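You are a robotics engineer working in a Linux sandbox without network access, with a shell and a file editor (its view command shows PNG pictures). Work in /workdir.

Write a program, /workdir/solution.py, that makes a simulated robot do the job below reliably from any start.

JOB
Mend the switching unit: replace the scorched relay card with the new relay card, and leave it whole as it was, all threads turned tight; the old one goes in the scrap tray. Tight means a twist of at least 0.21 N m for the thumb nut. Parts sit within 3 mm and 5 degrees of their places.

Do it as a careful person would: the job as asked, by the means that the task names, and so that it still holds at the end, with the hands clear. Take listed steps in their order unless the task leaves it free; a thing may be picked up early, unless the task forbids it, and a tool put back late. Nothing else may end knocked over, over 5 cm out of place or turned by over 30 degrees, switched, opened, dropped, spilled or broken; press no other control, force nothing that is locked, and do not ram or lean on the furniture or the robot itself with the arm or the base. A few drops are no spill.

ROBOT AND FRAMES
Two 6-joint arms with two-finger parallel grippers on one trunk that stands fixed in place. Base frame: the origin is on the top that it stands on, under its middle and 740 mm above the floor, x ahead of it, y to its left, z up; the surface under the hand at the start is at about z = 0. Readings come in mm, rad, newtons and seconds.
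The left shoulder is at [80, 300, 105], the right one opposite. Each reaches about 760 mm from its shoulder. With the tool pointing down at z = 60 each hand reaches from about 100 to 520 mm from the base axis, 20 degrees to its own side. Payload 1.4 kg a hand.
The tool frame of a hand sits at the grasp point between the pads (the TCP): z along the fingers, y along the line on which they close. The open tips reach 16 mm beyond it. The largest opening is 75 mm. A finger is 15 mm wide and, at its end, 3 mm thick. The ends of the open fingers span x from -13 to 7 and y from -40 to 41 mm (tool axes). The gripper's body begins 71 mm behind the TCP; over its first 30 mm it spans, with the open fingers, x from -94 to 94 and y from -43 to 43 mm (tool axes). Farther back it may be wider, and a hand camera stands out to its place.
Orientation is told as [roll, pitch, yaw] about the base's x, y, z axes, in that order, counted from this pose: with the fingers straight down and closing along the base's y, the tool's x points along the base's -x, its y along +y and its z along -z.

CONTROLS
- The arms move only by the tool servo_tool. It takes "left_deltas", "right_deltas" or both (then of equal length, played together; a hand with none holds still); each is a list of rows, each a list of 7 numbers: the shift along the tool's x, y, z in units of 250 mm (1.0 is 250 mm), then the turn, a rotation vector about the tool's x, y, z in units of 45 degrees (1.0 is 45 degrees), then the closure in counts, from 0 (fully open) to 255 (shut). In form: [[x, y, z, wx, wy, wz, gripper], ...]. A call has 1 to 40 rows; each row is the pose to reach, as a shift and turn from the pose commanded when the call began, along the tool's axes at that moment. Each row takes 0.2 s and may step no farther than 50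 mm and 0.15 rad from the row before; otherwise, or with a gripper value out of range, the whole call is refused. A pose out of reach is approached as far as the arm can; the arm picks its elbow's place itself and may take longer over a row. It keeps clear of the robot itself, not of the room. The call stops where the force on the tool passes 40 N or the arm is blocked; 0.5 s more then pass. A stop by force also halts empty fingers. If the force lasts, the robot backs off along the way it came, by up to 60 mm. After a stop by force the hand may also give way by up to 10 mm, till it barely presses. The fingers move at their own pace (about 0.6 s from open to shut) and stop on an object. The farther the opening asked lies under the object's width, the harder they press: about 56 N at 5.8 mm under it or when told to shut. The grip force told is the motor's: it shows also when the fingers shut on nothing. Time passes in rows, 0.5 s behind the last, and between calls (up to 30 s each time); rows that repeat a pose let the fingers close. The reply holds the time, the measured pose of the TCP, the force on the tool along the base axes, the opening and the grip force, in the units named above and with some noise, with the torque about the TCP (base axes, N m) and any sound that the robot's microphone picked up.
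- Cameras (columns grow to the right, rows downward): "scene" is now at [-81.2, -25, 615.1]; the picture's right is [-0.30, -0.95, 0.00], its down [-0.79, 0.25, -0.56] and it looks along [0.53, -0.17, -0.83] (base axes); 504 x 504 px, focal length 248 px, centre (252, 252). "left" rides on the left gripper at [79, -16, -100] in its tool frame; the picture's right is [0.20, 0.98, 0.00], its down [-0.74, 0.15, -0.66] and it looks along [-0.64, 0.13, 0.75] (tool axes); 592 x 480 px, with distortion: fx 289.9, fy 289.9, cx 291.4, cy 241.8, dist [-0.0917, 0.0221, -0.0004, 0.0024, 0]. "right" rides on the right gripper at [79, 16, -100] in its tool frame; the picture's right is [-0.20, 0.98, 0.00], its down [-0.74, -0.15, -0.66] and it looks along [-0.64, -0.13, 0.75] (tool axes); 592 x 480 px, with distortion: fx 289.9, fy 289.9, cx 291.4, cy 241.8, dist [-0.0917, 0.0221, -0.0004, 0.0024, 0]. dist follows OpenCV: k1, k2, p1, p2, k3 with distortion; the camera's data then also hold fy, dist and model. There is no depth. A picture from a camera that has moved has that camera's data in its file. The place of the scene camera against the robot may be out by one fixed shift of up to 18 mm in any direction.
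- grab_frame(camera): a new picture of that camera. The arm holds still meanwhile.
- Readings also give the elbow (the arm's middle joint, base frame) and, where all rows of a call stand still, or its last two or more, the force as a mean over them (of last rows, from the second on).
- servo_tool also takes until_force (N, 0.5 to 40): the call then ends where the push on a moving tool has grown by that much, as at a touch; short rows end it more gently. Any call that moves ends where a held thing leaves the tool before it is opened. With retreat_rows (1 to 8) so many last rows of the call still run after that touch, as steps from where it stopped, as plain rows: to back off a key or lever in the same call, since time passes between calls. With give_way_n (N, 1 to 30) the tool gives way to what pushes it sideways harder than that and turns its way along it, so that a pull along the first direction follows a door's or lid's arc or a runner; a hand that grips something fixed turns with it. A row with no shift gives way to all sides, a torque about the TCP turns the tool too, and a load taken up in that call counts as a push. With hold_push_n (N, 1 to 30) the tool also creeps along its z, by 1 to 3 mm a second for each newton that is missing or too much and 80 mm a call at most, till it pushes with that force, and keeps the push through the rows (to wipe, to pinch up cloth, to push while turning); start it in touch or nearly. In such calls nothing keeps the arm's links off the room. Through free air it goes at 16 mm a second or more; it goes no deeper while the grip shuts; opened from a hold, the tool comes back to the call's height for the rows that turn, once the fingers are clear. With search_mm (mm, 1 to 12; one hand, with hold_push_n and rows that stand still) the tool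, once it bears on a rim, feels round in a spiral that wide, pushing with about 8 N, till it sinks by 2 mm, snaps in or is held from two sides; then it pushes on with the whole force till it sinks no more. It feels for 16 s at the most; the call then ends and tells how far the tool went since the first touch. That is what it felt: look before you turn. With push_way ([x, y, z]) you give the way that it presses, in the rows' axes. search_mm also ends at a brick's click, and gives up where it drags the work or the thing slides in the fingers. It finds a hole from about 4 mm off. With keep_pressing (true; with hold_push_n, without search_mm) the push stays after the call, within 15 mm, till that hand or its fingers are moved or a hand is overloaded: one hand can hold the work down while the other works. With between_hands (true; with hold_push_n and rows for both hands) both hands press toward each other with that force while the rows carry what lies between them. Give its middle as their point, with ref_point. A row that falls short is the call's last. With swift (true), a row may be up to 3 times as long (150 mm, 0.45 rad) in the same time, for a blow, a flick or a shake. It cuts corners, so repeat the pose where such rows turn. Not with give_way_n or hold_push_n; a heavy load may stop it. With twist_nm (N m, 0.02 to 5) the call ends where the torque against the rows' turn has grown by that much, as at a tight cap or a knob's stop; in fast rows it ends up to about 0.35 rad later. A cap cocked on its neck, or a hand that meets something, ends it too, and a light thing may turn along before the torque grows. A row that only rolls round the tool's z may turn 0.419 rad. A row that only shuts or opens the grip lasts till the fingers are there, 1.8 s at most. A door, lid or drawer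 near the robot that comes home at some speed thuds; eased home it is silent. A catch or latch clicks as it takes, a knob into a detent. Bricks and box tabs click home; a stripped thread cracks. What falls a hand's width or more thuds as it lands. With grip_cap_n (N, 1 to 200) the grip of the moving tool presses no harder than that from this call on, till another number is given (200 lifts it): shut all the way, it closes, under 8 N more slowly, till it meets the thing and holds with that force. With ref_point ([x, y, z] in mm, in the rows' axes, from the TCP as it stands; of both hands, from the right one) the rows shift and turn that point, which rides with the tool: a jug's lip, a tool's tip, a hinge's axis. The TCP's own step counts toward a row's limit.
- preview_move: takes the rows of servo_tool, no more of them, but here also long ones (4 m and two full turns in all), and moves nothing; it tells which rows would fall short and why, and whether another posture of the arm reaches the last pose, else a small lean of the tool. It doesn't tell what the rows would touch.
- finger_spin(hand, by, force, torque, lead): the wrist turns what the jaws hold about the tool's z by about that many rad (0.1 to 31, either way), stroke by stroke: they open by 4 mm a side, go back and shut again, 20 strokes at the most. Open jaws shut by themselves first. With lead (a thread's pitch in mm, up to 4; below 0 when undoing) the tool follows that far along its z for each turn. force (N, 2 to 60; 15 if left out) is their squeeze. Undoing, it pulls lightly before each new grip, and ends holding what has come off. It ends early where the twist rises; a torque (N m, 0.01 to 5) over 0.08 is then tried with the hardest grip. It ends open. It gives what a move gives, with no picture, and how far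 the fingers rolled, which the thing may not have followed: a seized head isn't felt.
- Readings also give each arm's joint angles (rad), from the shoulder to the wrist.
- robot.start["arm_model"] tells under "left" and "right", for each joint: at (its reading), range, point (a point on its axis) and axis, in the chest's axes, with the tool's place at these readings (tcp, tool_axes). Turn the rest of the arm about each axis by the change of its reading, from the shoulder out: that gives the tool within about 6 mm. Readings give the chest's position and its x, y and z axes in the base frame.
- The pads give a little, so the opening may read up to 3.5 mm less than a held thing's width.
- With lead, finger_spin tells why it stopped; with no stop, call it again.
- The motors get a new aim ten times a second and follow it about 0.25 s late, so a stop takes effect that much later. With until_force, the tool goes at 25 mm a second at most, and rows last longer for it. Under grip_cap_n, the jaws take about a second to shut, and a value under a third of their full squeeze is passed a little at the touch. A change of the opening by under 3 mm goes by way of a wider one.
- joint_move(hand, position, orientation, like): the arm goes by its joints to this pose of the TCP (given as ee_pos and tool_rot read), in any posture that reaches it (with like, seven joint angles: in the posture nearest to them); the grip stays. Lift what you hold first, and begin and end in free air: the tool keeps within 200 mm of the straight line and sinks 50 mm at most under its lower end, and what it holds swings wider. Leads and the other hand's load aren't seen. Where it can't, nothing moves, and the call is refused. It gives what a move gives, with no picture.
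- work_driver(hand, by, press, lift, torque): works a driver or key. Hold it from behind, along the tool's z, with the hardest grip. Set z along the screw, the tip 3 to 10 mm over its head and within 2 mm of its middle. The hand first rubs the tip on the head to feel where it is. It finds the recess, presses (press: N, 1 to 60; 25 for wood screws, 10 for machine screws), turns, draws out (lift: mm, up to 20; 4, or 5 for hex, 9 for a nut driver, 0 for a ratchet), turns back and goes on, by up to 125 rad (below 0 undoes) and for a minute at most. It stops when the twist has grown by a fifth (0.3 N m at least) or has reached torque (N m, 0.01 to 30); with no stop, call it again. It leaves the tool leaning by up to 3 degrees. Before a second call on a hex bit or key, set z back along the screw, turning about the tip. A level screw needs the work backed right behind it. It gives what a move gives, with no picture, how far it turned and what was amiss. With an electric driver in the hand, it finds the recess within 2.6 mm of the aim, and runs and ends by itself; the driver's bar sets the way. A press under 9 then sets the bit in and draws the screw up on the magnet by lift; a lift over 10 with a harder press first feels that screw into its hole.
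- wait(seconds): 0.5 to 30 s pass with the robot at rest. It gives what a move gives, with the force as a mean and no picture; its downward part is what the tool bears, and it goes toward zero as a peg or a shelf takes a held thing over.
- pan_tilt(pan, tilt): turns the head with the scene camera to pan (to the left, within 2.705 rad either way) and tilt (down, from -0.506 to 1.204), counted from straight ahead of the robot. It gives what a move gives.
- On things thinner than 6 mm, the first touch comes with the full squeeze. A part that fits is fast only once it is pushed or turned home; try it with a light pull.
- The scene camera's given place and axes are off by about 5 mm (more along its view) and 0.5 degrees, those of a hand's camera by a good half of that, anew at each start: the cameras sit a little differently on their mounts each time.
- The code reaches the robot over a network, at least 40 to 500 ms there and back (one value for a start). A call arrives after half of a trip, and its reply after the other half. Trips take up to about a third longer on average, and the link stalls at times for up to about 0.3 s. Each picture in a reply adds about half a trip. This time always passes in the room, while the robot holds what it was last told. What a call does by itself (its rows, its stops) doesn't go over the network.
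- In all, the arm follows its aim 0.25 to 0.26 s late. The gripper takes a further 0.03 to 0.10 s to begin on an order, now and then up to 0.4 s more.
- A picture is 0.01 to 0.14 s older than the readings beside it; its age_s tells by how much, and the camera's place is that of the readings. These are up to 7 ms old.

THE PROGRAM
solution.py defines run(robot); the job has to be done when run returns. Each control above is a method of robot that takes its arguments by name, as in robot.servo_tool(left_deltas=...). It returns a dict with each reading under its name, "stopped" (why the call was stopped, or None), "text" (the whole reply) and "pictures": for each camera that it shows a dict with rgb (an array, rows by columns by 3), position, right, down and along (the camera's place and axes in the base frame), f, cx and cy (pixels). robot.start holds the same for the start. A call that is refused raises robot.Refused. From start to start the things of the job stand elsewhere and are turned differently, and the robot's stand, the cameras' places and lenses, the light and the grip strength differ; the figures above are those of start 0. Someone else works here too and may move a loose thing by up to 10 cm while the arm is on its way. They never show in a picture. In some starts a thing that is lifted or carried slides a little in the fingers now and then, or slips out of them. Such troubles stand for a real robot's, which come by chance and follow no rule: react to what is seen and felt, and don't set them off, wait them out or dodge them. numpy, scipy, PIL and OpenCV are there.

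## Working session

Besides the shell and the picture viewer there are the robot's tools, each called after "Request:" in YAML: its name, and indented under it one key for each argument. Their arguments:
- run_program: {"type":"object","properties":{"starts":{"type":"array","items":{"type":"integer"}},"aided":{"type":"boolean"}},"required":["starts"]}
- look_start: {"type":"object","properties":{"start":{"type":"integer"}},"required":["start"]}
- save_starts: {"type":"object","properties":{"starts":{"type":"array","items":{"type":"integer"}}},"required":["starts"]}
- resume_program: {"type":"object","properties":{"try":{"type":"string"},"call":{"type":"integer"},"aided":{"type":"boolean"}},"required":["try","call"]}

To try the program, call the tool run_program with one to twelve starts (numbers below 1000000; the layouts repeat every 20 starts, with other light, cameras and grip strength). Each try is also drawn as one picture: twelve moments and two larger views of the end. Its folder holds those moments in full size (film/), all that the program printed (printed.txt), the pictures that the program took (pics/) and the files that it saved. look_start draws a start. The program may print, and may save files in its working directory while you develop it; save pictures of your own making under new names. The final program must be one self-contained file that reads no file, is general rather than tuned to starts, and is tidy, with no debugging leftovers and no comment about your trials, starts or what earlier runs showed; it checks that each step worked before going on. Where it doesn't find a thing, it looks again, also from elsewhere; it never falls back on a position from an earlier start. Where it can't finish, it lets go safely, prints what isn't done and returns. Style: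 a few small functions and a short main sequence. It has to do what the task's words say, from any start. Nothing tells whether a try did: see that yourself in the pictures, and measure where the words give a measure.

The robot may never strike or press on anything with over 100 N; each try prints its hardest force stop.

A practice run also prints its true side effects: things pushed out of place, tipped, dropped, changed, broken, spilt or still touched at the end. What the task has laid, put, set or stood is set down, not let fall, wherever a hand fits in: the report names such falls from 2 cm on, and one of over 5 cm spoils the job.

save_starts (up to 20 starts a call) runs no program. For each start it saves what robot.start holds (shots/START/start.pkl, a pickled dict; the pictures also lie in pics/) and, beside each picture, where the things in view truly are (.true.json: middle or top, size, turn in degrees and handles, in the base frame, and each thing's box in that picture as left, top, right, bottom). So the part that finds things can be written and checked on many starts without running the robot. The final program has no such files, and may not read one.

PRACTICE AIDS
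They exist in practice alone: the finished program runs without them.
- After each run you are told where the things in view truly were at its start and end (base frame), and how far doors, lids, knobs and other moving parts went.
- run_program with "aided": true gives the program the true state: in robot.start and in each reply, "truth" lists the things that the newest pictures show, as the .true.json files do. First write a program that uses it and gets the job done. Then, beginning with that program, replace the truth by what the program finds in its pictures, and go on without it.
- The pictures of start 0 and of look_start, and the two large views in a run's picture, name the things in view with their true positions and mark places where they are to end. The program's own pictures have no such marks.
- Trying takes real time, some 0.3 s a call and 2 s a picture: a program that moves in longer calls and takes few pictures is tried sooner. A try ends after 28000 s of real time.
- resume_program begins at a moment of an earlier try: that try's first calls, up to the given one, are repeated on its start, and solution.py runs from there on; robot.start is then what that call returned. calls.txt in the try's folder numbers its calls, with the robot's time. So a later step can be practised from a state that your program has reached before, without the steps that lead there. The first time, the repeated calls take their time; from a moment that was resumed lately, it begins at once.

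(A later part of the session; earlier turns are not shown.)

```bash
cd /workdir; grep -v innov runs/007*/printed.txt | cut -c1-150
```

```text
turn t 385.0 [338.41 -39.62  93.24] [ -0.07  -0.37 149.49] F [4.6, 4.4, 2.3] M [0.36, 0.12, -0.1] op 26.7 55.8 
[([338.0, -40.0, 80.0], 128.0, 0, [72.0, 87.0])]
turn t 395.2 [338.23 -39.32  93.47] [ -0.15  -0.09 149.38] F [3.6, 5.5, 2.8] M [0.22, 0.02, -0.11] op 26.6 55.7 
[([338.0, -40.0, 81.0], -11.0, 0, [73.0, 88.0])]
turn t 405.4 [339.51 -40.21  93.34] [ -0.4   -0.24 149.9 ] F [5.6, 6.9, 3.0] M [-0.06, 0.26, -0.13] op 27.6 55.3 
[([338.0, -40.0, 81.0], -149.0, 0, [74.0, 89.0])]
turn t 415.2 [338.73 -39.92  94.2 ] [ -0.32   0.13 149.27] F [4.8, 5.4, 1.3] M [0.54, -0.08, -0.11] op 28.1 55.7 
[([338.0, -40.0, 82.0], 71.0, 0, [75.0, 90.0])]
turn t 424.0 [338.25 -39.29  94.74] [ -0.37  -0.01 149.62] F [-2.0, -3.9, 1.1] M [0.03, 0.11, -0.09] op 28.5 56.2 
[([338.0, -40.0, 83.0], -69.0, 0, [75.0, 90.0])]
turn t 433.3 [339.28 -40.36  95.26] [  0.11  -0.1  149.54] F [1.7, 2.4, 2.0] M [0.06, 0.05, -0.13] op 28.7 56.1 
[([338.0, -40.0, 84.0], 150.0, 0, [76.0, 91.0])]
turn t 443.5 [337.95 -39.33  98.36] [ -0.11   0.06 149.38] F [4.5, 5.7, 1.7] M [0.27, -0.05, -0.08] op 28.7 56.5 
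[([338.0, -40.0, 84.0], 9.0, 0, [77.0, 92.0])]
turn t 453.3 [338.12 -39.55  96.78] [  0.07   0.   149.55] F [-1.0, -0.6, 0.7] M [0.2, -0.08, -0.09] op 28.1 56.2 
[([338.0, -40.0, 85.0], -131.0, 0, [78.0, 93.0])]
turn t 463.4 [339.87 -40.71  97.79] [ -0.06   0.05 149.67] F [2.6, 4.8, 2.7] M [0.17, 0.01, -0.06] op 27.3 54.7 
[([338.0, -40.0, 86.0], 86.0, 0, [78.0, 93.0])]
turn t 473.2 [337.13 -39.71 104.16] [  0.21  -0.22 149.26] F [3.6, 4.7, 1.5] M [-0.03, 0.11, -0.05] op 26.7 56.0 
[([337.0, -40.0, 92.0], -54.0, 0, [85.0, 100.0])]
guard t 510.1 [338.5   57.45  72.51] [ -0.05  -0.15 -89.89] F [0.3, 0.1, -0.2] M [0.02, 0.0, 0.0] op 55.4 55.9 
lifted t 513.1 [337.91  56.69 104.27] [ -0.24   0.22 -90.14] F [-5.0, 5.0, -4.9] M [-0.08, -0.09, -0.02] op 55.4 56.3 
[([339.0, 58.0, 99.0], -90.0, 0, [94.0, 103.0])]
down t 520.7 [159.08  28.61  15.35] [ -0.01   0.04 -90.  ] F [0.3, 0.2, -0.1] M [0.06, 0.01, 0.0] op 55.4 55.9 {'stopped': "stopped in row 8 (left han
plug t 544.5 [338.13 109.96  63.21] [  0.17   0.01 -89.98] F [-1.3, 0.8, 0.3] M [-0.07, -0.07, -0.01] op 23.0 55.9 
pull t 545.8 [337.78 110.05  64.3 ] [  0.1    0.38 -90.02] F [-3.8, 2.6, -4.9] M [-0.01, -0.05, 0.03] op 23.0 55.4 
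pull t 546.7 [339.79 107.9   71.58] [  0.19  -0.02 -90.01] F [-1.4, 1.0, -1.7] M [-0.09, -0.05, 0.01] op 23.0 56.0 {'heard': 'pop'}
pull t 547.6 [338.04 109.49  75.57] [  0.15   0.61 -90.03] F [1.1, -0.7, -1.2] M [-0.03, -0.01, -0.02] op 23.0 55.7 
pull t 548.4 [337.65 110.06  80.03] [  0.13   0.97 -90.04] F [0.3, 0.0, -2.0] M [-0.09, -0.04, -0.02] op 23.0 55.6 
pull t 549.4 [338.06 110.42  85.71] [  0.15   0.79 -89.97] F [-0.6, 0.6, -0.7] M [-0.07, 0.0, 0.04] op 23.0 56.2 
pull t 550.3 [337.48 110.4   89.74] [  0.14   0.97 -90.04] F [-2.1, -0.1, -2.2] M [-0.11, -0.04, 0.03] op 23.0 55.6 
pull t 551.1 [337.29 110.57  95.43] [  0.16   0.79 -90.03] F [0.3, 0.3, -2.7] M [-0.04, -0.02, 0.04] op 23.0 55.8 
[([338.0, 110.0, 95.0], -90.0, 0, [82.0, 108.0]), ([338.0, 6.0, 50.0], -90.0, 0, [37.0, 63.0])]
down t 560.2 [236.39  98.66  25.4 ] [  0.16  -0.39 -90.06] F [0.6, -0.1, -0.7] M [0.02, -0.01, -0.01] op 23.0 56.2 {'stopped': "stopped in row 11 (lef
plug t 573.7 [337.83   5.7   63.48] [  0.14   0.14 -89.89] F [-1.6, 1.1, -0.2] M [-0.04, -0.07, 0.04] op 23.1 56.0 
pull t 575.0 [337.51   6.21  64.27] [  0.03  -0.01 -89.98] F [-4.6, 5.0, -4.8] M [-0.03, -0.05, 0.03] op 23.1 55.5 
pull t 575.8 [337.61   6.27  68.26] [  0.04  -0.02 -89.98] F [-3.2, 3.9, -2.3] M [-0.07, -0.04, 0.0] op 23.1 56.0 {'heard': 'pop'}
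pull t 576.7 [338.22   6.12  74.59] [ -0.04  -0.11 -89.98] F [-2.6, 2.1, -1.5] M [-0.06, 0.02, -0.03] op 23.1 56.1 
pull t 577.5 [338.22   5.77  80.69] [ -0.07  -0.25 -89.98] F [-1.0, 0.3, -1.6] M [-0.05, -0.02, 0.03] op 23.1 56.1 
pull t 578.4 [338.03   6.14  85.42] [ -0.07  -0.25 -89.98] F [-1.1, 1.7, -1.0] M [-0.04, -0.03, 0.04] op 23.1 56.0 
pull t 579.3 [338.63   6.29  90.93] [ -0.06  -0.25 -89.98] F [-1.2, 1.9, -1.8] M [-0.04, -0.04, 0.04] op 23.1 56.3 
pull t 580.2 [337.73   6.66  95.05] [ -0.05  -0.25 -89.98] F [-0.4, 0.0, -1.3] M [-0.03, 0.02, -0.01] op 23.1 55.8 
[([237.0, 100.0, 13.0], -90.0, 0, [0.0, 26.0]), ([338.0, 7.0, 92.0], -90.0, 1, [79.0, 105.0])]
down t 590.2 [235.47  18.95  32.7 ] [  0.08   0.02 -89.86] F [0.0, 2.0, -0.3] M [0.02, -0.02, 0.01] op 23.1 56.3 {'stopped': "stopped in row 7 (left h
card t 614.3 [337.68  57.93  41.22] [  0.1    0.21 -89.64] F [0.2, 0.3, -0.4] M [-0.01, -0.01, -0.04] op 53.2 55.8 
pull t 615.6 [337.83  56.99  42.95] [ -0.02   0.3  -90.01] F [5.1, -5.7, -0.4] M [0.0, 0.16, 0.07] op 53.2 56.6 
pull t 616.5 [337.93  58.08  45.6 ] [ -0.04   0.55 -89.73] F [-0.5, 0.4, -2.1] M [-0.03, -0.02, -0.02] op 53.2 56.1 
pull t 617.4 [337.94  59.24  50.34] [ -0.06   0.74 -89.73] F [-0.7, 0.4, -1.6] M [-0.03, -0.03, 0.04] op 53.2 56.1 
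pull t 618.3 [337.36  58.73  54.92] [ -0.04   0.73 -89.79] F [0.5, 0.2, -1.5] M [-0.06, -0.02, -0.01] op 53.2 56.1 
pull t 619.1 [337.76  58.59  59.44] [ -0.04   0.74 -89.73] F [-0.3, 0.4, -1.6] M [-0.07, -0.03, 0.01] op 53.2 56.0 
down t 633.8 [231.46 370.28  15.42] [0.04 0.1  0.13] F [-0.7, 1.3, 0.7] M [0.01, 0.04, 0.03] op 53.2 56.0 {'stopped': "stopped in row 11 (left hand): 
```

```bash
cd /workdir; ls; ls dev runs; cat dev/p1_geom.py dev/models.py; cat dev/par.json
```

```text
dev
pics
runs
shots
solution.py
start0
dev:
base.py
e1.py
e2.py
e3.py
e4.py
lib.py
mkx.sh
models.py
mont.py
p1_geom.py
p3_vision.py
p4_arm.py
par.json
start_model.py
t1.py
t2.py
t3.py
t4.py
t5.py
t6.py
t7.py
t8.py
t9.py
u.py
u3.pkl
x_hand.py

runs:
002_start3
003_start2
004_start2
005_start2
006_start2
007_start2
"""Mends the switching unit: opens it, swaps the scorched relay card for the new one and closes it again.

The arms' readings are too coarse for this work, so each hand is guided by its own camera: shape models of
the unit and of its parts are fitted to the edges in the picture. Lengths are in mm, poses are 4 x 4 matrices.
"""
import cv2
import numpy as np
from scipy import ndimage
from scipy.optimize import least_squares
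from scipy.spatial import ConvexHull
from scipy.spatial.transform import Rotation


# ---------------------------------------------------------------- poses

def pose(x=0.0, y=0.0, z=0.0, yaw=0.0, pitch=0.0, roll=0.0):
    """Pose from a place and from angles in degrees."""
    T = np.eye(4)
    T[:3, :3] = Rotation.from_euler("xyz", [roll, pitch, yaw], degrees=True).as_matrix()
    T[:3, 3] = x, y, z
    return T


def twist(step):
    """Pose from a shift and a rotation vector in degrees."""
    T = np.eye(4)
    T[:3, :3] = cv2.Rodrigues(np.radians(step[3:6]))[0]
    T[:3, 3] = step[:3]
    return T


def untwist(T):
    return np.r_[T[:3, 3], Rotation.from_matrix(T[:3, :3]).as_rotvec(degrees=True)]


def inv(T):
    return np.linalg.inv(T)


def carry(T, points):
    return np.asarray(points, float) @ T[:3, :3].T + T[:3, 3]


def gap(A, B):
    """Shift and turn, along the outer axes, that lead from pose A to pose B."""
    return np.r_[B[:3, 3] - A[:3, 3], untwist(B @ inv(A))[3:]]


def moved(T, step):
    """The pose shifted and turned about its own origin, along the outer axes."""
    out = twist(np.r_[step, np.zeros(6 - len(step))])
    out[:3, :3] = out[:3, :3] @ T[:3, :3]
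    out[:3, 3] += T[:3, 3]
    return out


def raised(T, height):
    return moved(T, [0, 0, height])


def yaw_of(T):
    return np.degrees(np.arctan2(-T[0, 1], T[1, 1]))


def tilt_of(T):
    return np.degrees(np.arccos(np.clip(T[2, 2], -1, 1)))


def wrapped(angle, period=360):
    return (angle + period / 2) % period - period / 2


def norm(vector):
    return np.linalg.norm(vector, axis=-1)


# ---------------------------------------------------------------- shapes

def box(xs, ys, zs):
    return np.array([(x, y, z) for x in xs for y in ys for z in zs], float)


def disc(x, y, radius, zs, sides=24):
    angles = np.arange(sides) * 2 * np.pi / sides
    return np.array([(x + radius * np.cos(a), y + radius * np.sin(a), z) for a in angles for z in zs])


class Shape:
    """Convex pieces, each given as (corners, colour, weight of its outline), with points along their edges."""

    def __init__(self, pieces, spacing=2.0, clear=False):
        self.clear = clear
        self.colours = np.array([colour for _, colour, _ in pieces], float)
        self.corners = np.vstack([corners for corners, _, _ in pieces])
        planes, marks = [], []
        for index, (corners, _, weight) in enumerate(pieces):
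            hull = ConvexHull(corners)
            planes.append(np.unique(hull.equations.round(6), axis=0))
            for i, j in [(i, j) for i, near in enumerate(hull.neighbors) for j in near if i < j and weight]:
                first, second = hull.equations[[i, j], :3]
                if first @ second < 0.9999:
                    a, b = corners[np.intersect1d(hull.simplices[i], hull.simplices[j])]
                    count = max(1, round(norm(b - a) / spacing))
                    marks += [np.r_[a + (b - a) * (k + 0.5) / count, (b - a) / norm(b - a), first, second, index, weight]
                              for k in range(count)]
        self.planes = np.vstack(planes).astype(np.float32)
        self.starts = np.cumsum([0] + [len(p) for p in planes[:-1]])
        self.marks = np.array(marks).reshape(-1, 14)

    def outline(self, eye):
        """Points, directions, piece numbers and weights along the pieces' outlines as seen from eye."""
        m = self.marks
        sight = m[:, :3] - eye
        m = m[(np.sum(sight * m[:, 6:9], 1) < 0) != (np.sum(sight * m[:, 9:12], 1) < 0)]
        return m[:, :3], m[:, 3:6], m[:, 12].astype(int), m[:, 13]

    def cast(self, eye, rays):
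        """Depth and number of the first piece that each ray meets."""
        slope = rays.astype(np.float32) @ self.planes[:, :3].T + np.float32(1e-9)
        depth = -(self.planes[:, :3] @ eye + self.planes[:, 3]).astype(np.float32) / slope
        enter = np.maximum.reduceat(np.where(slope < 0, depth, 0), self.starts, axis=1)
        leave = np.minimum.reduceat(np.where(slope > 0, depth, np.inf), self.starts, axis=1)
        enter[enter >= leave] = np.inf
        return enter.min(1), enter.argmin(1)


BENCH, BLACK, WHITE, STEEL = (120, 155, 120), (42, 42, 50), (210, 205, 200), (150, 148, 140)
RED, BRASS, GREEN, ORANGE, YELLOW, FINGER = (200, 55, 45), (200, 170, 80), (45, 125, 70), (220, 150, 55), (190, 165, 40), (62, 62, 60)
GLASS, SOOT = (190, 188, 188), (45, 35, 30)
PAR = dict(bx=53, by=124, bz=21, bt=1, sx=53, sy=124, pr=10, nr=14.6, nh=9, cr=10, br=5.6, hr=3.8, sr=3, sz=85,
  px=12, py=19, ph=14, dx=6, dy=12, dr=2, gx=28, gy=116,
  kx=32, ky=55, kz=37, kl=36, kw=4, kq=16, ox=12, oy0=56, oy1=72, oz=46, ow=2.5,
  cx=27, cy=50, ct=6, rx=14, ry=7.5, rp=18, rz=23, rxo=0, tx=12, ty0=32, ty1=48, tz=16, tw=2.5, n0=-30, n1=-20, nd=20,
  ex=-21, ew=2, ey=1, el=2.5, ez=1.5, lx=-21, ly=-4.5,
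  f0=5.5, f1=-7, ft=1.7, fz=16, mz=-6, mx=6, mt=5, mi=0.3, wz=-48, wx=7, wt=19, wi=1.6, sl=0.75, vz=-58, vt=20, wz2=-48, wx2=4, wt2=26, vt2=26, sl2=.95, fi=0)
def unit_pieces(P):
    g = type('P', (), P)
    out = [(box((-g.sx, g.sx), (-g.sy, g.sy), (0, g.bz - g.bt)), STEEL, 0), (box((-g.bx, g.bx), (-g.by, g.by), (g.bz - g.bt, g.bz)), BLACK, 1)]
    for s in (-1, 1):
        out += [(disc(0, 98 * s, g.pr, (g.bz, 64)), STEEL, .3), (disc(0, 98 * s, g.sr, (64, g.sz), 12), STEEL, 0)]
        for t in (-1, 1):
            out += [(box((t * g.kx, t * (g.kx - g.kw)), (s * g.kl, s * g.ky), (g.bz, g.kz)), WHITE, 1), (box((t * g.kx, t * g.kq), (s * (g.ky - g.kw), s * g.ky), (g.bz, g.kz)), WHITE, 1)]
        out += socket(g.ox, s * g.oy0, s * g.oy1, g.ow, g.bz, g.oz)
    return out
def socket(x, y0, y1, w, z0, z1):
    y0, y1 = sorted((y0, y1))
    return [(box(xs, ys, (z0, z1)), WHITE, 1) for xs, ys in (((-x, x), (y0, y0 + w)), ((-x, x), (y1 - w, y1)), ((-x, w - x), (y0, y1)), ((x - w, x), (y0, y1)))]
def nut_pieces(P):
    g = type('P', (), P)
    return [(disc(0, 0, g.nr, (14 - g.nh, 14), 36), RED, 1), (disc(0, 0, g.cr, (0, 14 - g.nh)), RED, .3), (disc(0, 0, g.br, (14, 14.1)), BRASS, 1), (disc(0, 0, g.hr, (14.1, 14.2)), SOOT, .5)]
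def plug_pieces(P):
    g = type('P', (), P)
    return [(box((-g.px, g.px), (-g.py, g.py), (26 - g.ph, 26)), GREEN, 1)] + [(disc(x * g.dx, y * g.dy, g.dr, (26, 26.1), 10), WHITE, 1) for x in (-1, 0, 1) for y in (-1, 1)]
def guard_pieces(P):
    g = type('P', (), P)
    return [(box((-g.gx, g.gx), (-g.gy, g.gy), (0, 8)), GLASS, 1)]
def card_pieces(P, burnt=False):
    g = type('P', (), P)
    out = [(box((-g.cx, g.nd), (-g.cy, g.cy), (0, g.ct)), GREEN, 1), (box((g.nd, g.cx), (-g.cy, g.n0), (0, g.ct)), GREEN, 1), (box((g.nd, g.cx), (g.n1, g.cy), (0, g.ct)), GREEN, 1)]
    for k in (-1, 0, 1):
        out += [(box((g.rxo - g.rx, g.rxo + g.rx), (k * g.rp - g.ry, k * g.rp + g.ry), (g.ct, g.rz)), SOOT if burnt and k >= 0 else ORANGE, 1),
                (box((g.ex - g.ew, g.ex + g.ew), (k * g.rp + g.ey - g.el, k * g.rp + g.ey + g.el), (g.ct, g.ct + g.ez)), BLACK, 0 if burnt else 1)]
    if burnt: out.append((disc(0, 8, 24, (g.ct, g.ct + .1)), SOOT, 0))
    for s in (-1, 1): out += socket(g.tx, s * g.ty0, s * g.ty1, g.tw, g.ct, g.tz)
    return out
def finger_pieces(P, arg):
    opening, side = arg
    g = type('P', (), P)
    out = []
    for s, wz, wx, wt, vt, sl in ((side, g.wz, g.wx, g.wt, g.vt, g.sl), (-side, g.wz2, g.wx2, g.wt2, g.vt2, g.sl2)):
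        levels = [(g.fz, g.f0, g.fi, g.ft), (g.mz, g.mx, g.mi, g.mt), (wz, wx, g.wi, wt), (g.vz, wx, g.wi + .3, vt), (-72, wx, g.wi + .3, vt)]
        rings = [box((x, g.f1 - sl * (g.fz - z)), (s * (opening / 2 + i), s * (opening / 2 + o)), (z,)) for z, x, i, o in levels]
        out += [(np.vstack(rings[k:k + 2]), FINGER, w) for k, w in enumerate((3, 1, .5, 0))]
    return out + [(box((-90, 8), (-62, 62), (-110, -64)), FINGER, 0)]
{"f0": 6.029, "f1": -5.689, "ft": 2.887, "fz": 14.81, "mz": -10.72, "mx": 5.561, "mt": 7.746, "mi": 0.66, "wz": -49.297, "wx": 6.041, "wt": 23.049, "wi": 3.625, "sl": 0.898, "vt": 23.151, "wz2": -54.368, "wx2": 6.232, "wt2": 25.362, "vt2": 25.512, "sl2": 0.848, "fi": 0.095, "bx": 52.392, "by": 122.269, "bz": 23.776, "pr": 9.953, "nr": 14.29, "nh": 9.885, "cr": 11.189, "br": 5.954, "hr": 4.244, "px": 11.456, "py": 18.421, "ph": 18.692, "dx": 6.031, "dy": 11.982, "dr": 2.266, "kx": 32.53, "ky": 55.324, "kz": 34.528, "kl": 36.22, "kw": 3.72, "kq": 14.949, "ox": 12.323, "oy0": 57.259, "oy1": 70.855, "oz": 43.475, "cx": 26.547, "cy": 49.614, "ct": 8.246, "rx": 13.888, "ry": 7.098, "rp": 19.11, "rz": 22.521, "rxo": 1.832, "tx": 12.516, "ty0": 33.098, "ty1": 46.664, "tz": 13.444, "bt": 3.483, "sx": 53.392, "sy": 123.269}
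```

```bash
cd /workdir; cat dev/p3_vision.py dev/p4_arm.py
```

```text
# ---------------------------------------------------------------- fitting shapes to pictures

OPPONENT = np.array([[0.25, 0.25, 0.25], [1, -1, 0], [0.4, 0.4, -0.8]], np.float32).T


class View:
    """One picture with its lens. Poses here are in the camera's frame."""

    def __init__(self, picture):
        self.rgb = np.asarray(picture["rgb"])
        self.tones = cv2.GaussianBlur(self.rgb.astype(np.float32), (0, 0), 0.6) @ OPPONENT
        self.K = np.array([[picture["f"], 0, picture["cx"]], [0, picture.get("fy", picture["f"]), picture["cy"]], [0, 0, 1]])
        self.dist = np.array(picture.get("dist", np.zeros(5)), float)
        self.told = pose(*picture["position"])
        self.told[:3, :3] = Rotation.from_matrix(np.c_[picture["right"], picture["down"], picture["along"]]).as_matrix()
        self.place = self.told

    def pixels(self, points):
        k1, k2, p1, p2, k3 = self.dist
        x, y = np.clip(points[:, :2] / np.maximum(points[:, 2:], 1e-3), -9, 9).T
        r2 = x * x + y * y
        radial = 1 + r2 * (k1 + r2 * (k2 + r2 * k3))
        bent = np.c_[x * radial + 2 * p1 * x * y + p2 * (r2 + 2 * x * x), y * radial + p1 * (r2 + 2 * y * y) + 2 * p2 * x * y]
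        return bent * np.diag(self.K)[:2] + self.K[:2, 2]

    def rays(self, pixels):
        flat = cv2.undistortPoints(np.array(pixels, float).reshape(-1, 1, 2), self.K, self.dist)[:, 0]
        return np.c_[flat, np.ones(len(flat))]

    def shows(self, pixels, margin=3):
        return np.all((pixels > margin) & (pixels < np.array(self.rgb.shape[1::-1]) - 1 - margin), axis=-1)

    def sample(self, pixels):
        pixels = pixels.astype(np.float32)
        return cv2.remap(self.tones, pixels[..., 0], pixels[..., 1], cv2.INTER_CUBIC, borderMode=cv2.BORDER_REPLICATE)

    def on_level(self, pixels, height):
        """Where the pixels' rays meet a level plane, in the base frame."""
        rays = self.rays(pixels) @ self.place[:3, :3].T
        return self.place[:3, 3] + rays * (height - self.place[2, 3]) / np.minimum(rays[:, 2:], -1e-3)


def render(scene, rays):
    """Colour, shape number and piece number seen along each ray; scene lists (shape, pose)."""
    depth, colour = np.full(len(rays), 1e9), np.tile(np.array(BENCH, float), (len(rays), 1))
    owner, piece = np.full(len(rays), -1), np.full(len(rays), -1)
    for number, (shape, T) in sorted(enumerate(scene), key=lambda entry: entry[1][0].clear):
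        reach, which = shape.cast(inv(T)[:3, 3], rays @ T[:3, :3])
        near = reach < depth
        colour[near] += (shape.colours[which[near]] - colour[near]) * (0.55 if shape.clear else 1)
        if number == 0 or not shape.clear:
            depth[near], owner[near], piece[near] = reach[near], number, which[near]
    return colour, owner, piece


def expected_edges(view, shape, T, others):
    """The outline points that should show as edges: points, pixels, normals, steps in tone and weights."""
    points, along, piece, weight = shape.outline(inv(T)[:3, 3])
    pixels = view.pixels(carry(T, points))
    normal = (view.pixels(carry(T, points + 0.2 * along)) - pixels)[:, ::-1] * [1, -1]
    weight = weight * np.clip(norm(normal) / 0.3, 0, 1)
    normal /= norm(normal)[:, None] + 1e-9
    keep = np.flatnonzero(view.shows(pixels) & (weight > 0.02))
    step = np.zeros((len(points), 3))
    if len(keep):
        sides = [render([(shape, T)] + others, view.rays(pixels[keep] + way * normal[keep])) for way in (-1.5, 1.5)]
        own = [(owner == 0) & (which == piece[keep]) for _, owner, which in sides]
        step[keep] = (sides[1][0] - sides[0][0]) @ OPPONENT
        cover = np.min([s.cast(inv(P)[:3, 3], view.rays(pixels[keep]) @ P[:3, :3])[0]
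                        for s, P in [(shape, T)] + others if s is shape or not s.clear], axis=0)
        keep = keep[(own[0] != own[1]) & (norm(step[keep]) > 15) & (cover > carry(T, points[keep])[:, 2] - 2)]
    return points[keep], pixels[keep], normal[keep], step[keep], weight[keep]


def edge_strength(view, pixels, normal, step, span):
    """For each point, how well the picture shows its step in tone at each whole pixel along its normal."""
    line = pixels[:, None] + np.arange(-span - 1, span + 2)[:, None] * normal[:, None]
    tones = np.mean([view.sample(line + k * (normal[:, ::-1] * [1, -1])[:, None]) for k in (-1, 0, 1)], axis=0)
    change = tones[:, 2:] - tones[:, :-2]
    strength = np.maximum(np.sum(change * (step / norm(step)[:, None])[:, None], 2), 0)
    return strength * (strength / (norm(change) + 1e-3)) / (0.4 * norm(step)[:, None] + 8)


def best_guess(strength, slopes, weight, offset):
    """The change of pose, in units of its spread, that lays most of the points on edges."""
    random, span = np.random.default_rng(0), strength.shape[1] // 2
    rows = random.permutation(len(weight))[:250]
    strength, slopes, weight = np.minimum(strength[rows], 0.6), slopes[rows], weight[rows] / weight[rows].sum()
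    best = np.zeros((1, slopes.shape[1]))
    for scatter in (1.0, 0.45, 0.25, 0.12, 0.06):
        blur = max(0.7, scatter * span / 10)
        table = ndimage.gaussian_filter1d(ndimage.maximum_filter1d(strength, 1 + 2 * int(blur), axis=1), blur, axis=1)
        tries = np.vstack([best, best[np.arange(1500) % len(best)] + scatter * random.normal(size=(1500, best.shape[1]))])
        columns = np.clip(np.rint(tries @ slopes.T).astype(int) + span, 0, 2 * span)
        score = table[np.arange(len(rows)), columns] @ weight - 0.003 * np.sum((tries + offset) ** 2, 1)
        best = tries[np.argsort(-score)[:25]]
    return best[0]


def nearest_edges(strength):
    """For each point the offset of the edge that lies nearest, and whether there is one."""
    span = strength.shape[1] // 2
    left, middle, right = strength[:, :-2], strength[:, 1:-1], strength[:, 2:]
    offsets = np.arange(1 - span, span) + 0.5 * (right - left) / np.maximum(2 * middle - left - right, 1e-6)
    merit = np.where((middle >= left) & (middle > right) & (middle > 0.15), middle / (1 + (offsets / 2.5) ** 2), 0)
    column = merit.argmax(1)
    found = merit.max(1) > 0
    return np.where(found, offsets[np.arange(len(column)), column], span), found


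class Fit:
    """A shape's pose in a view. spread tells how far the guess may be off, along and about the shape's own axes."""

    def __init__(self, view, shape, guess, spread, others=(), searches=2):
        spread = np.diag(np.array(spread, float)) if np.ndim(spread) == 1 else spread
        self.pose, self.quality, self.count, self.information = guess, 0.0, 0, np.zeros((6, 6))
        state = np.zeros(6)
        for turn in range(searches + 3):
            points, pixels, normal, step, weight = expected_edges(view, shape, self.pose, list(others))
            if len(points) < 10:
                self.quality = 0.0
                return
            slopes = np.array([np.sum((view.pixels(carry(self.pose @ twist(d), points)) - pixels) * normal, 1)
                               for d in 0.01 * np.eye(6)]).T / 0.01
            if turn < searches:
                narrow = 0.4 ** turn
                span = int(np.clip(2.5 * narrow * np.median(norm(slopes @ spread)), 5, 60))
                strength = edge_strength(view, pixels, normal, step, span)
                state += narrow * best_guess(strength, narrow * slopes @ spread, weight, 0 * state)
            else:
                offsets, found = nearest_edges(edge_strength(view, pixels, normal, step, 5))
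                state = self.settle(state, slopes, spread, offsets, weight, found)
                self.debug = points, pixels, normal, offsets, found, weight
            self.pose = guess @ twist(spread @ state)

    def settle(self, state, slopes, spread, offsets, weight, found):
        """Robust least squares on the edges' offsets."""
        change, J = np.zeros(6), slopes @ spread
        for scale in (2.0, 1.2, 0.8, 0.6, 0.6):
            trust = weight * found / (1 + ((offsets - J @ change) / scale) ** 2)
            change = np.linalg.solve(J.T * trust @ J + np.eye(6), J.T * trust @ offsets - state)
        good = found & (np.abs(offsets - J @ change) < 1.0)
        self.quality, self.count = weight[good].sum() / weight.sum(), int(good.sum())
        self.information = slopes.T * trust @ slopes
        return state + change


# ---------------------------------------------------------------- arms

JOINTS = [0, 1, 3, 4, 5, 6]
DOWN = pose(pitch=180)


class Trouble(Exception):
    """A step that could not be done."""


class Arm:
    """An arm's kinematics, with a model, learnt from sightings, of how its true pose departs from its readings."""
    SPREAD = np.r_[[7, 7, 3, 1.5, 1.5, 1], np.tile([1.5, 1.5, 1.5, 0.5, 0.5, 0.5], 6), [1, 1, 1, 2, 2, 4]]
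    NOISE = np.array([0.8, 0.8, 0.6, 0.3, 0.3, 0.2])

    def __init__(self, model, chest):
        self.at, self.point, self.axis, limits = (np.array(model[key], float)[JOINTS] for key in ("at", "point", "axis", "range"))
        self.low, self.high = limits[:, 0] + 0.04, limits[:, 1] - 0.04
        self.chest, self.tool = pose(*chest), pose(*model["tcp"])
        self.tool[:3, :3] = Rotation.from_matrix(np.transpose(model["tool_axes"])).as_matrix()
        self.foot = carry(self.chest, self.point[0])[:2]
        self.normal, self.evidence = np.eye(len(self.SPREAD)), np.zeros(len(self.SPREAD))
        self.errors = np.zeros(len(self.SPREAD))

    def chain(self, q):
        """The pose that is read at these joint angles, and its slopes by each link's errors and by the joints."""
        T, frames = self.chest, []
        for point, axis, angle in zip(self.point, self.axis, q - self.at):
            turn = twist(np.r_[point, np.degrees(angle) * axis])
            frames.append((T[:3, :3], carry(T, point)))
            turn[:3, 3] -= turn[:3, :3] @ point
            T = T @ turn
        T = T @ self.tool
        links = np.zeros((7, 6, 6))
        for link, (R, origin) in zip(links, frames + [(T[:3, :3], T[:3, 3])]):
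            x, y, z = np.radians(T[:3, 3] - origin)
            link[:3, :3] = link[3:, 3:] = R
            link[:3, 3:] = np.array([[0, z, -y], [-z, 0, x], [y, -x, 0]]) @ R
        return T, np.hstack([*links, np.einsum("jab,jb->aj", links[:6, :, 3:], self.axis)])

    def read_pose(self, q):
        return self.chain(q)[0]

    def true_pose(self, q, read=None):
        T, slopes = self.chain(q)
        return moved(T if read is None else read, slopes @ self.errors)

    def doubt(self, q):
        """Covariance of the true pose."""
        slopes = self.chain(q)[1] * self.SPREAD
        return slopes @ np.linalg.solve(self.normal, slopes.T) + np.diag(self.NOISE ** 2)

    def learn(self, q, read, seen):
        rows = self.chain(q)[1] * self.SPREAD / self.NOISE[:, None]
        self.normal += rows.T @ rows
        self.evidence += rows.T @ (gap(read, seen) / self.NOISE)
        self.errors = np.linalg.solve(self.normal, self.evidence) * self.SPREAD

    def solve(self, target):
        """Joint angles for a true pose, leaning the tool if need be, and by how much they miss (mm and degrees)."""
        weights = np.array([1, 1, 1, 0.3, 0.3, 0.6])
        bearing = np.degrees(np.arctan2(*(target[:2, 3] - self.foot)[::-1]))
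        q = np.array([np.radians(bearing) * self.axis[0, 2], 0.3, 1.5, 1.3, np.pi / 2,
                      np.radians(wrapped(yaw_of(target) - bearing)) * self.axis[5, 2]]).clip(self.low, self.high)
        for _ in range(40):
            T, slopes = self.chain(q)
            miss = gap(moved(T, slopes @ self.errors), target)
            J, free = slopes[:, -6:] * weights[:, None], np.ones(6, bool)
            for _ in range(3):
                step = np.radians(np.linalg.solve((J * free).T @ (J * free) + 1e-3 * np.eye(6), (J * free).T @ (miss * weights)))
                free &= ~((q <= self.low) & (step < 0) | (q >= self.high) & (step > 0))
            if np.abs(step).max() < 1e-4:
                break
            q = np.clip(q + step * min(1, 0.3 / np.abs(step).max()), self.low, self.high)
        return q, norm(miss)
```

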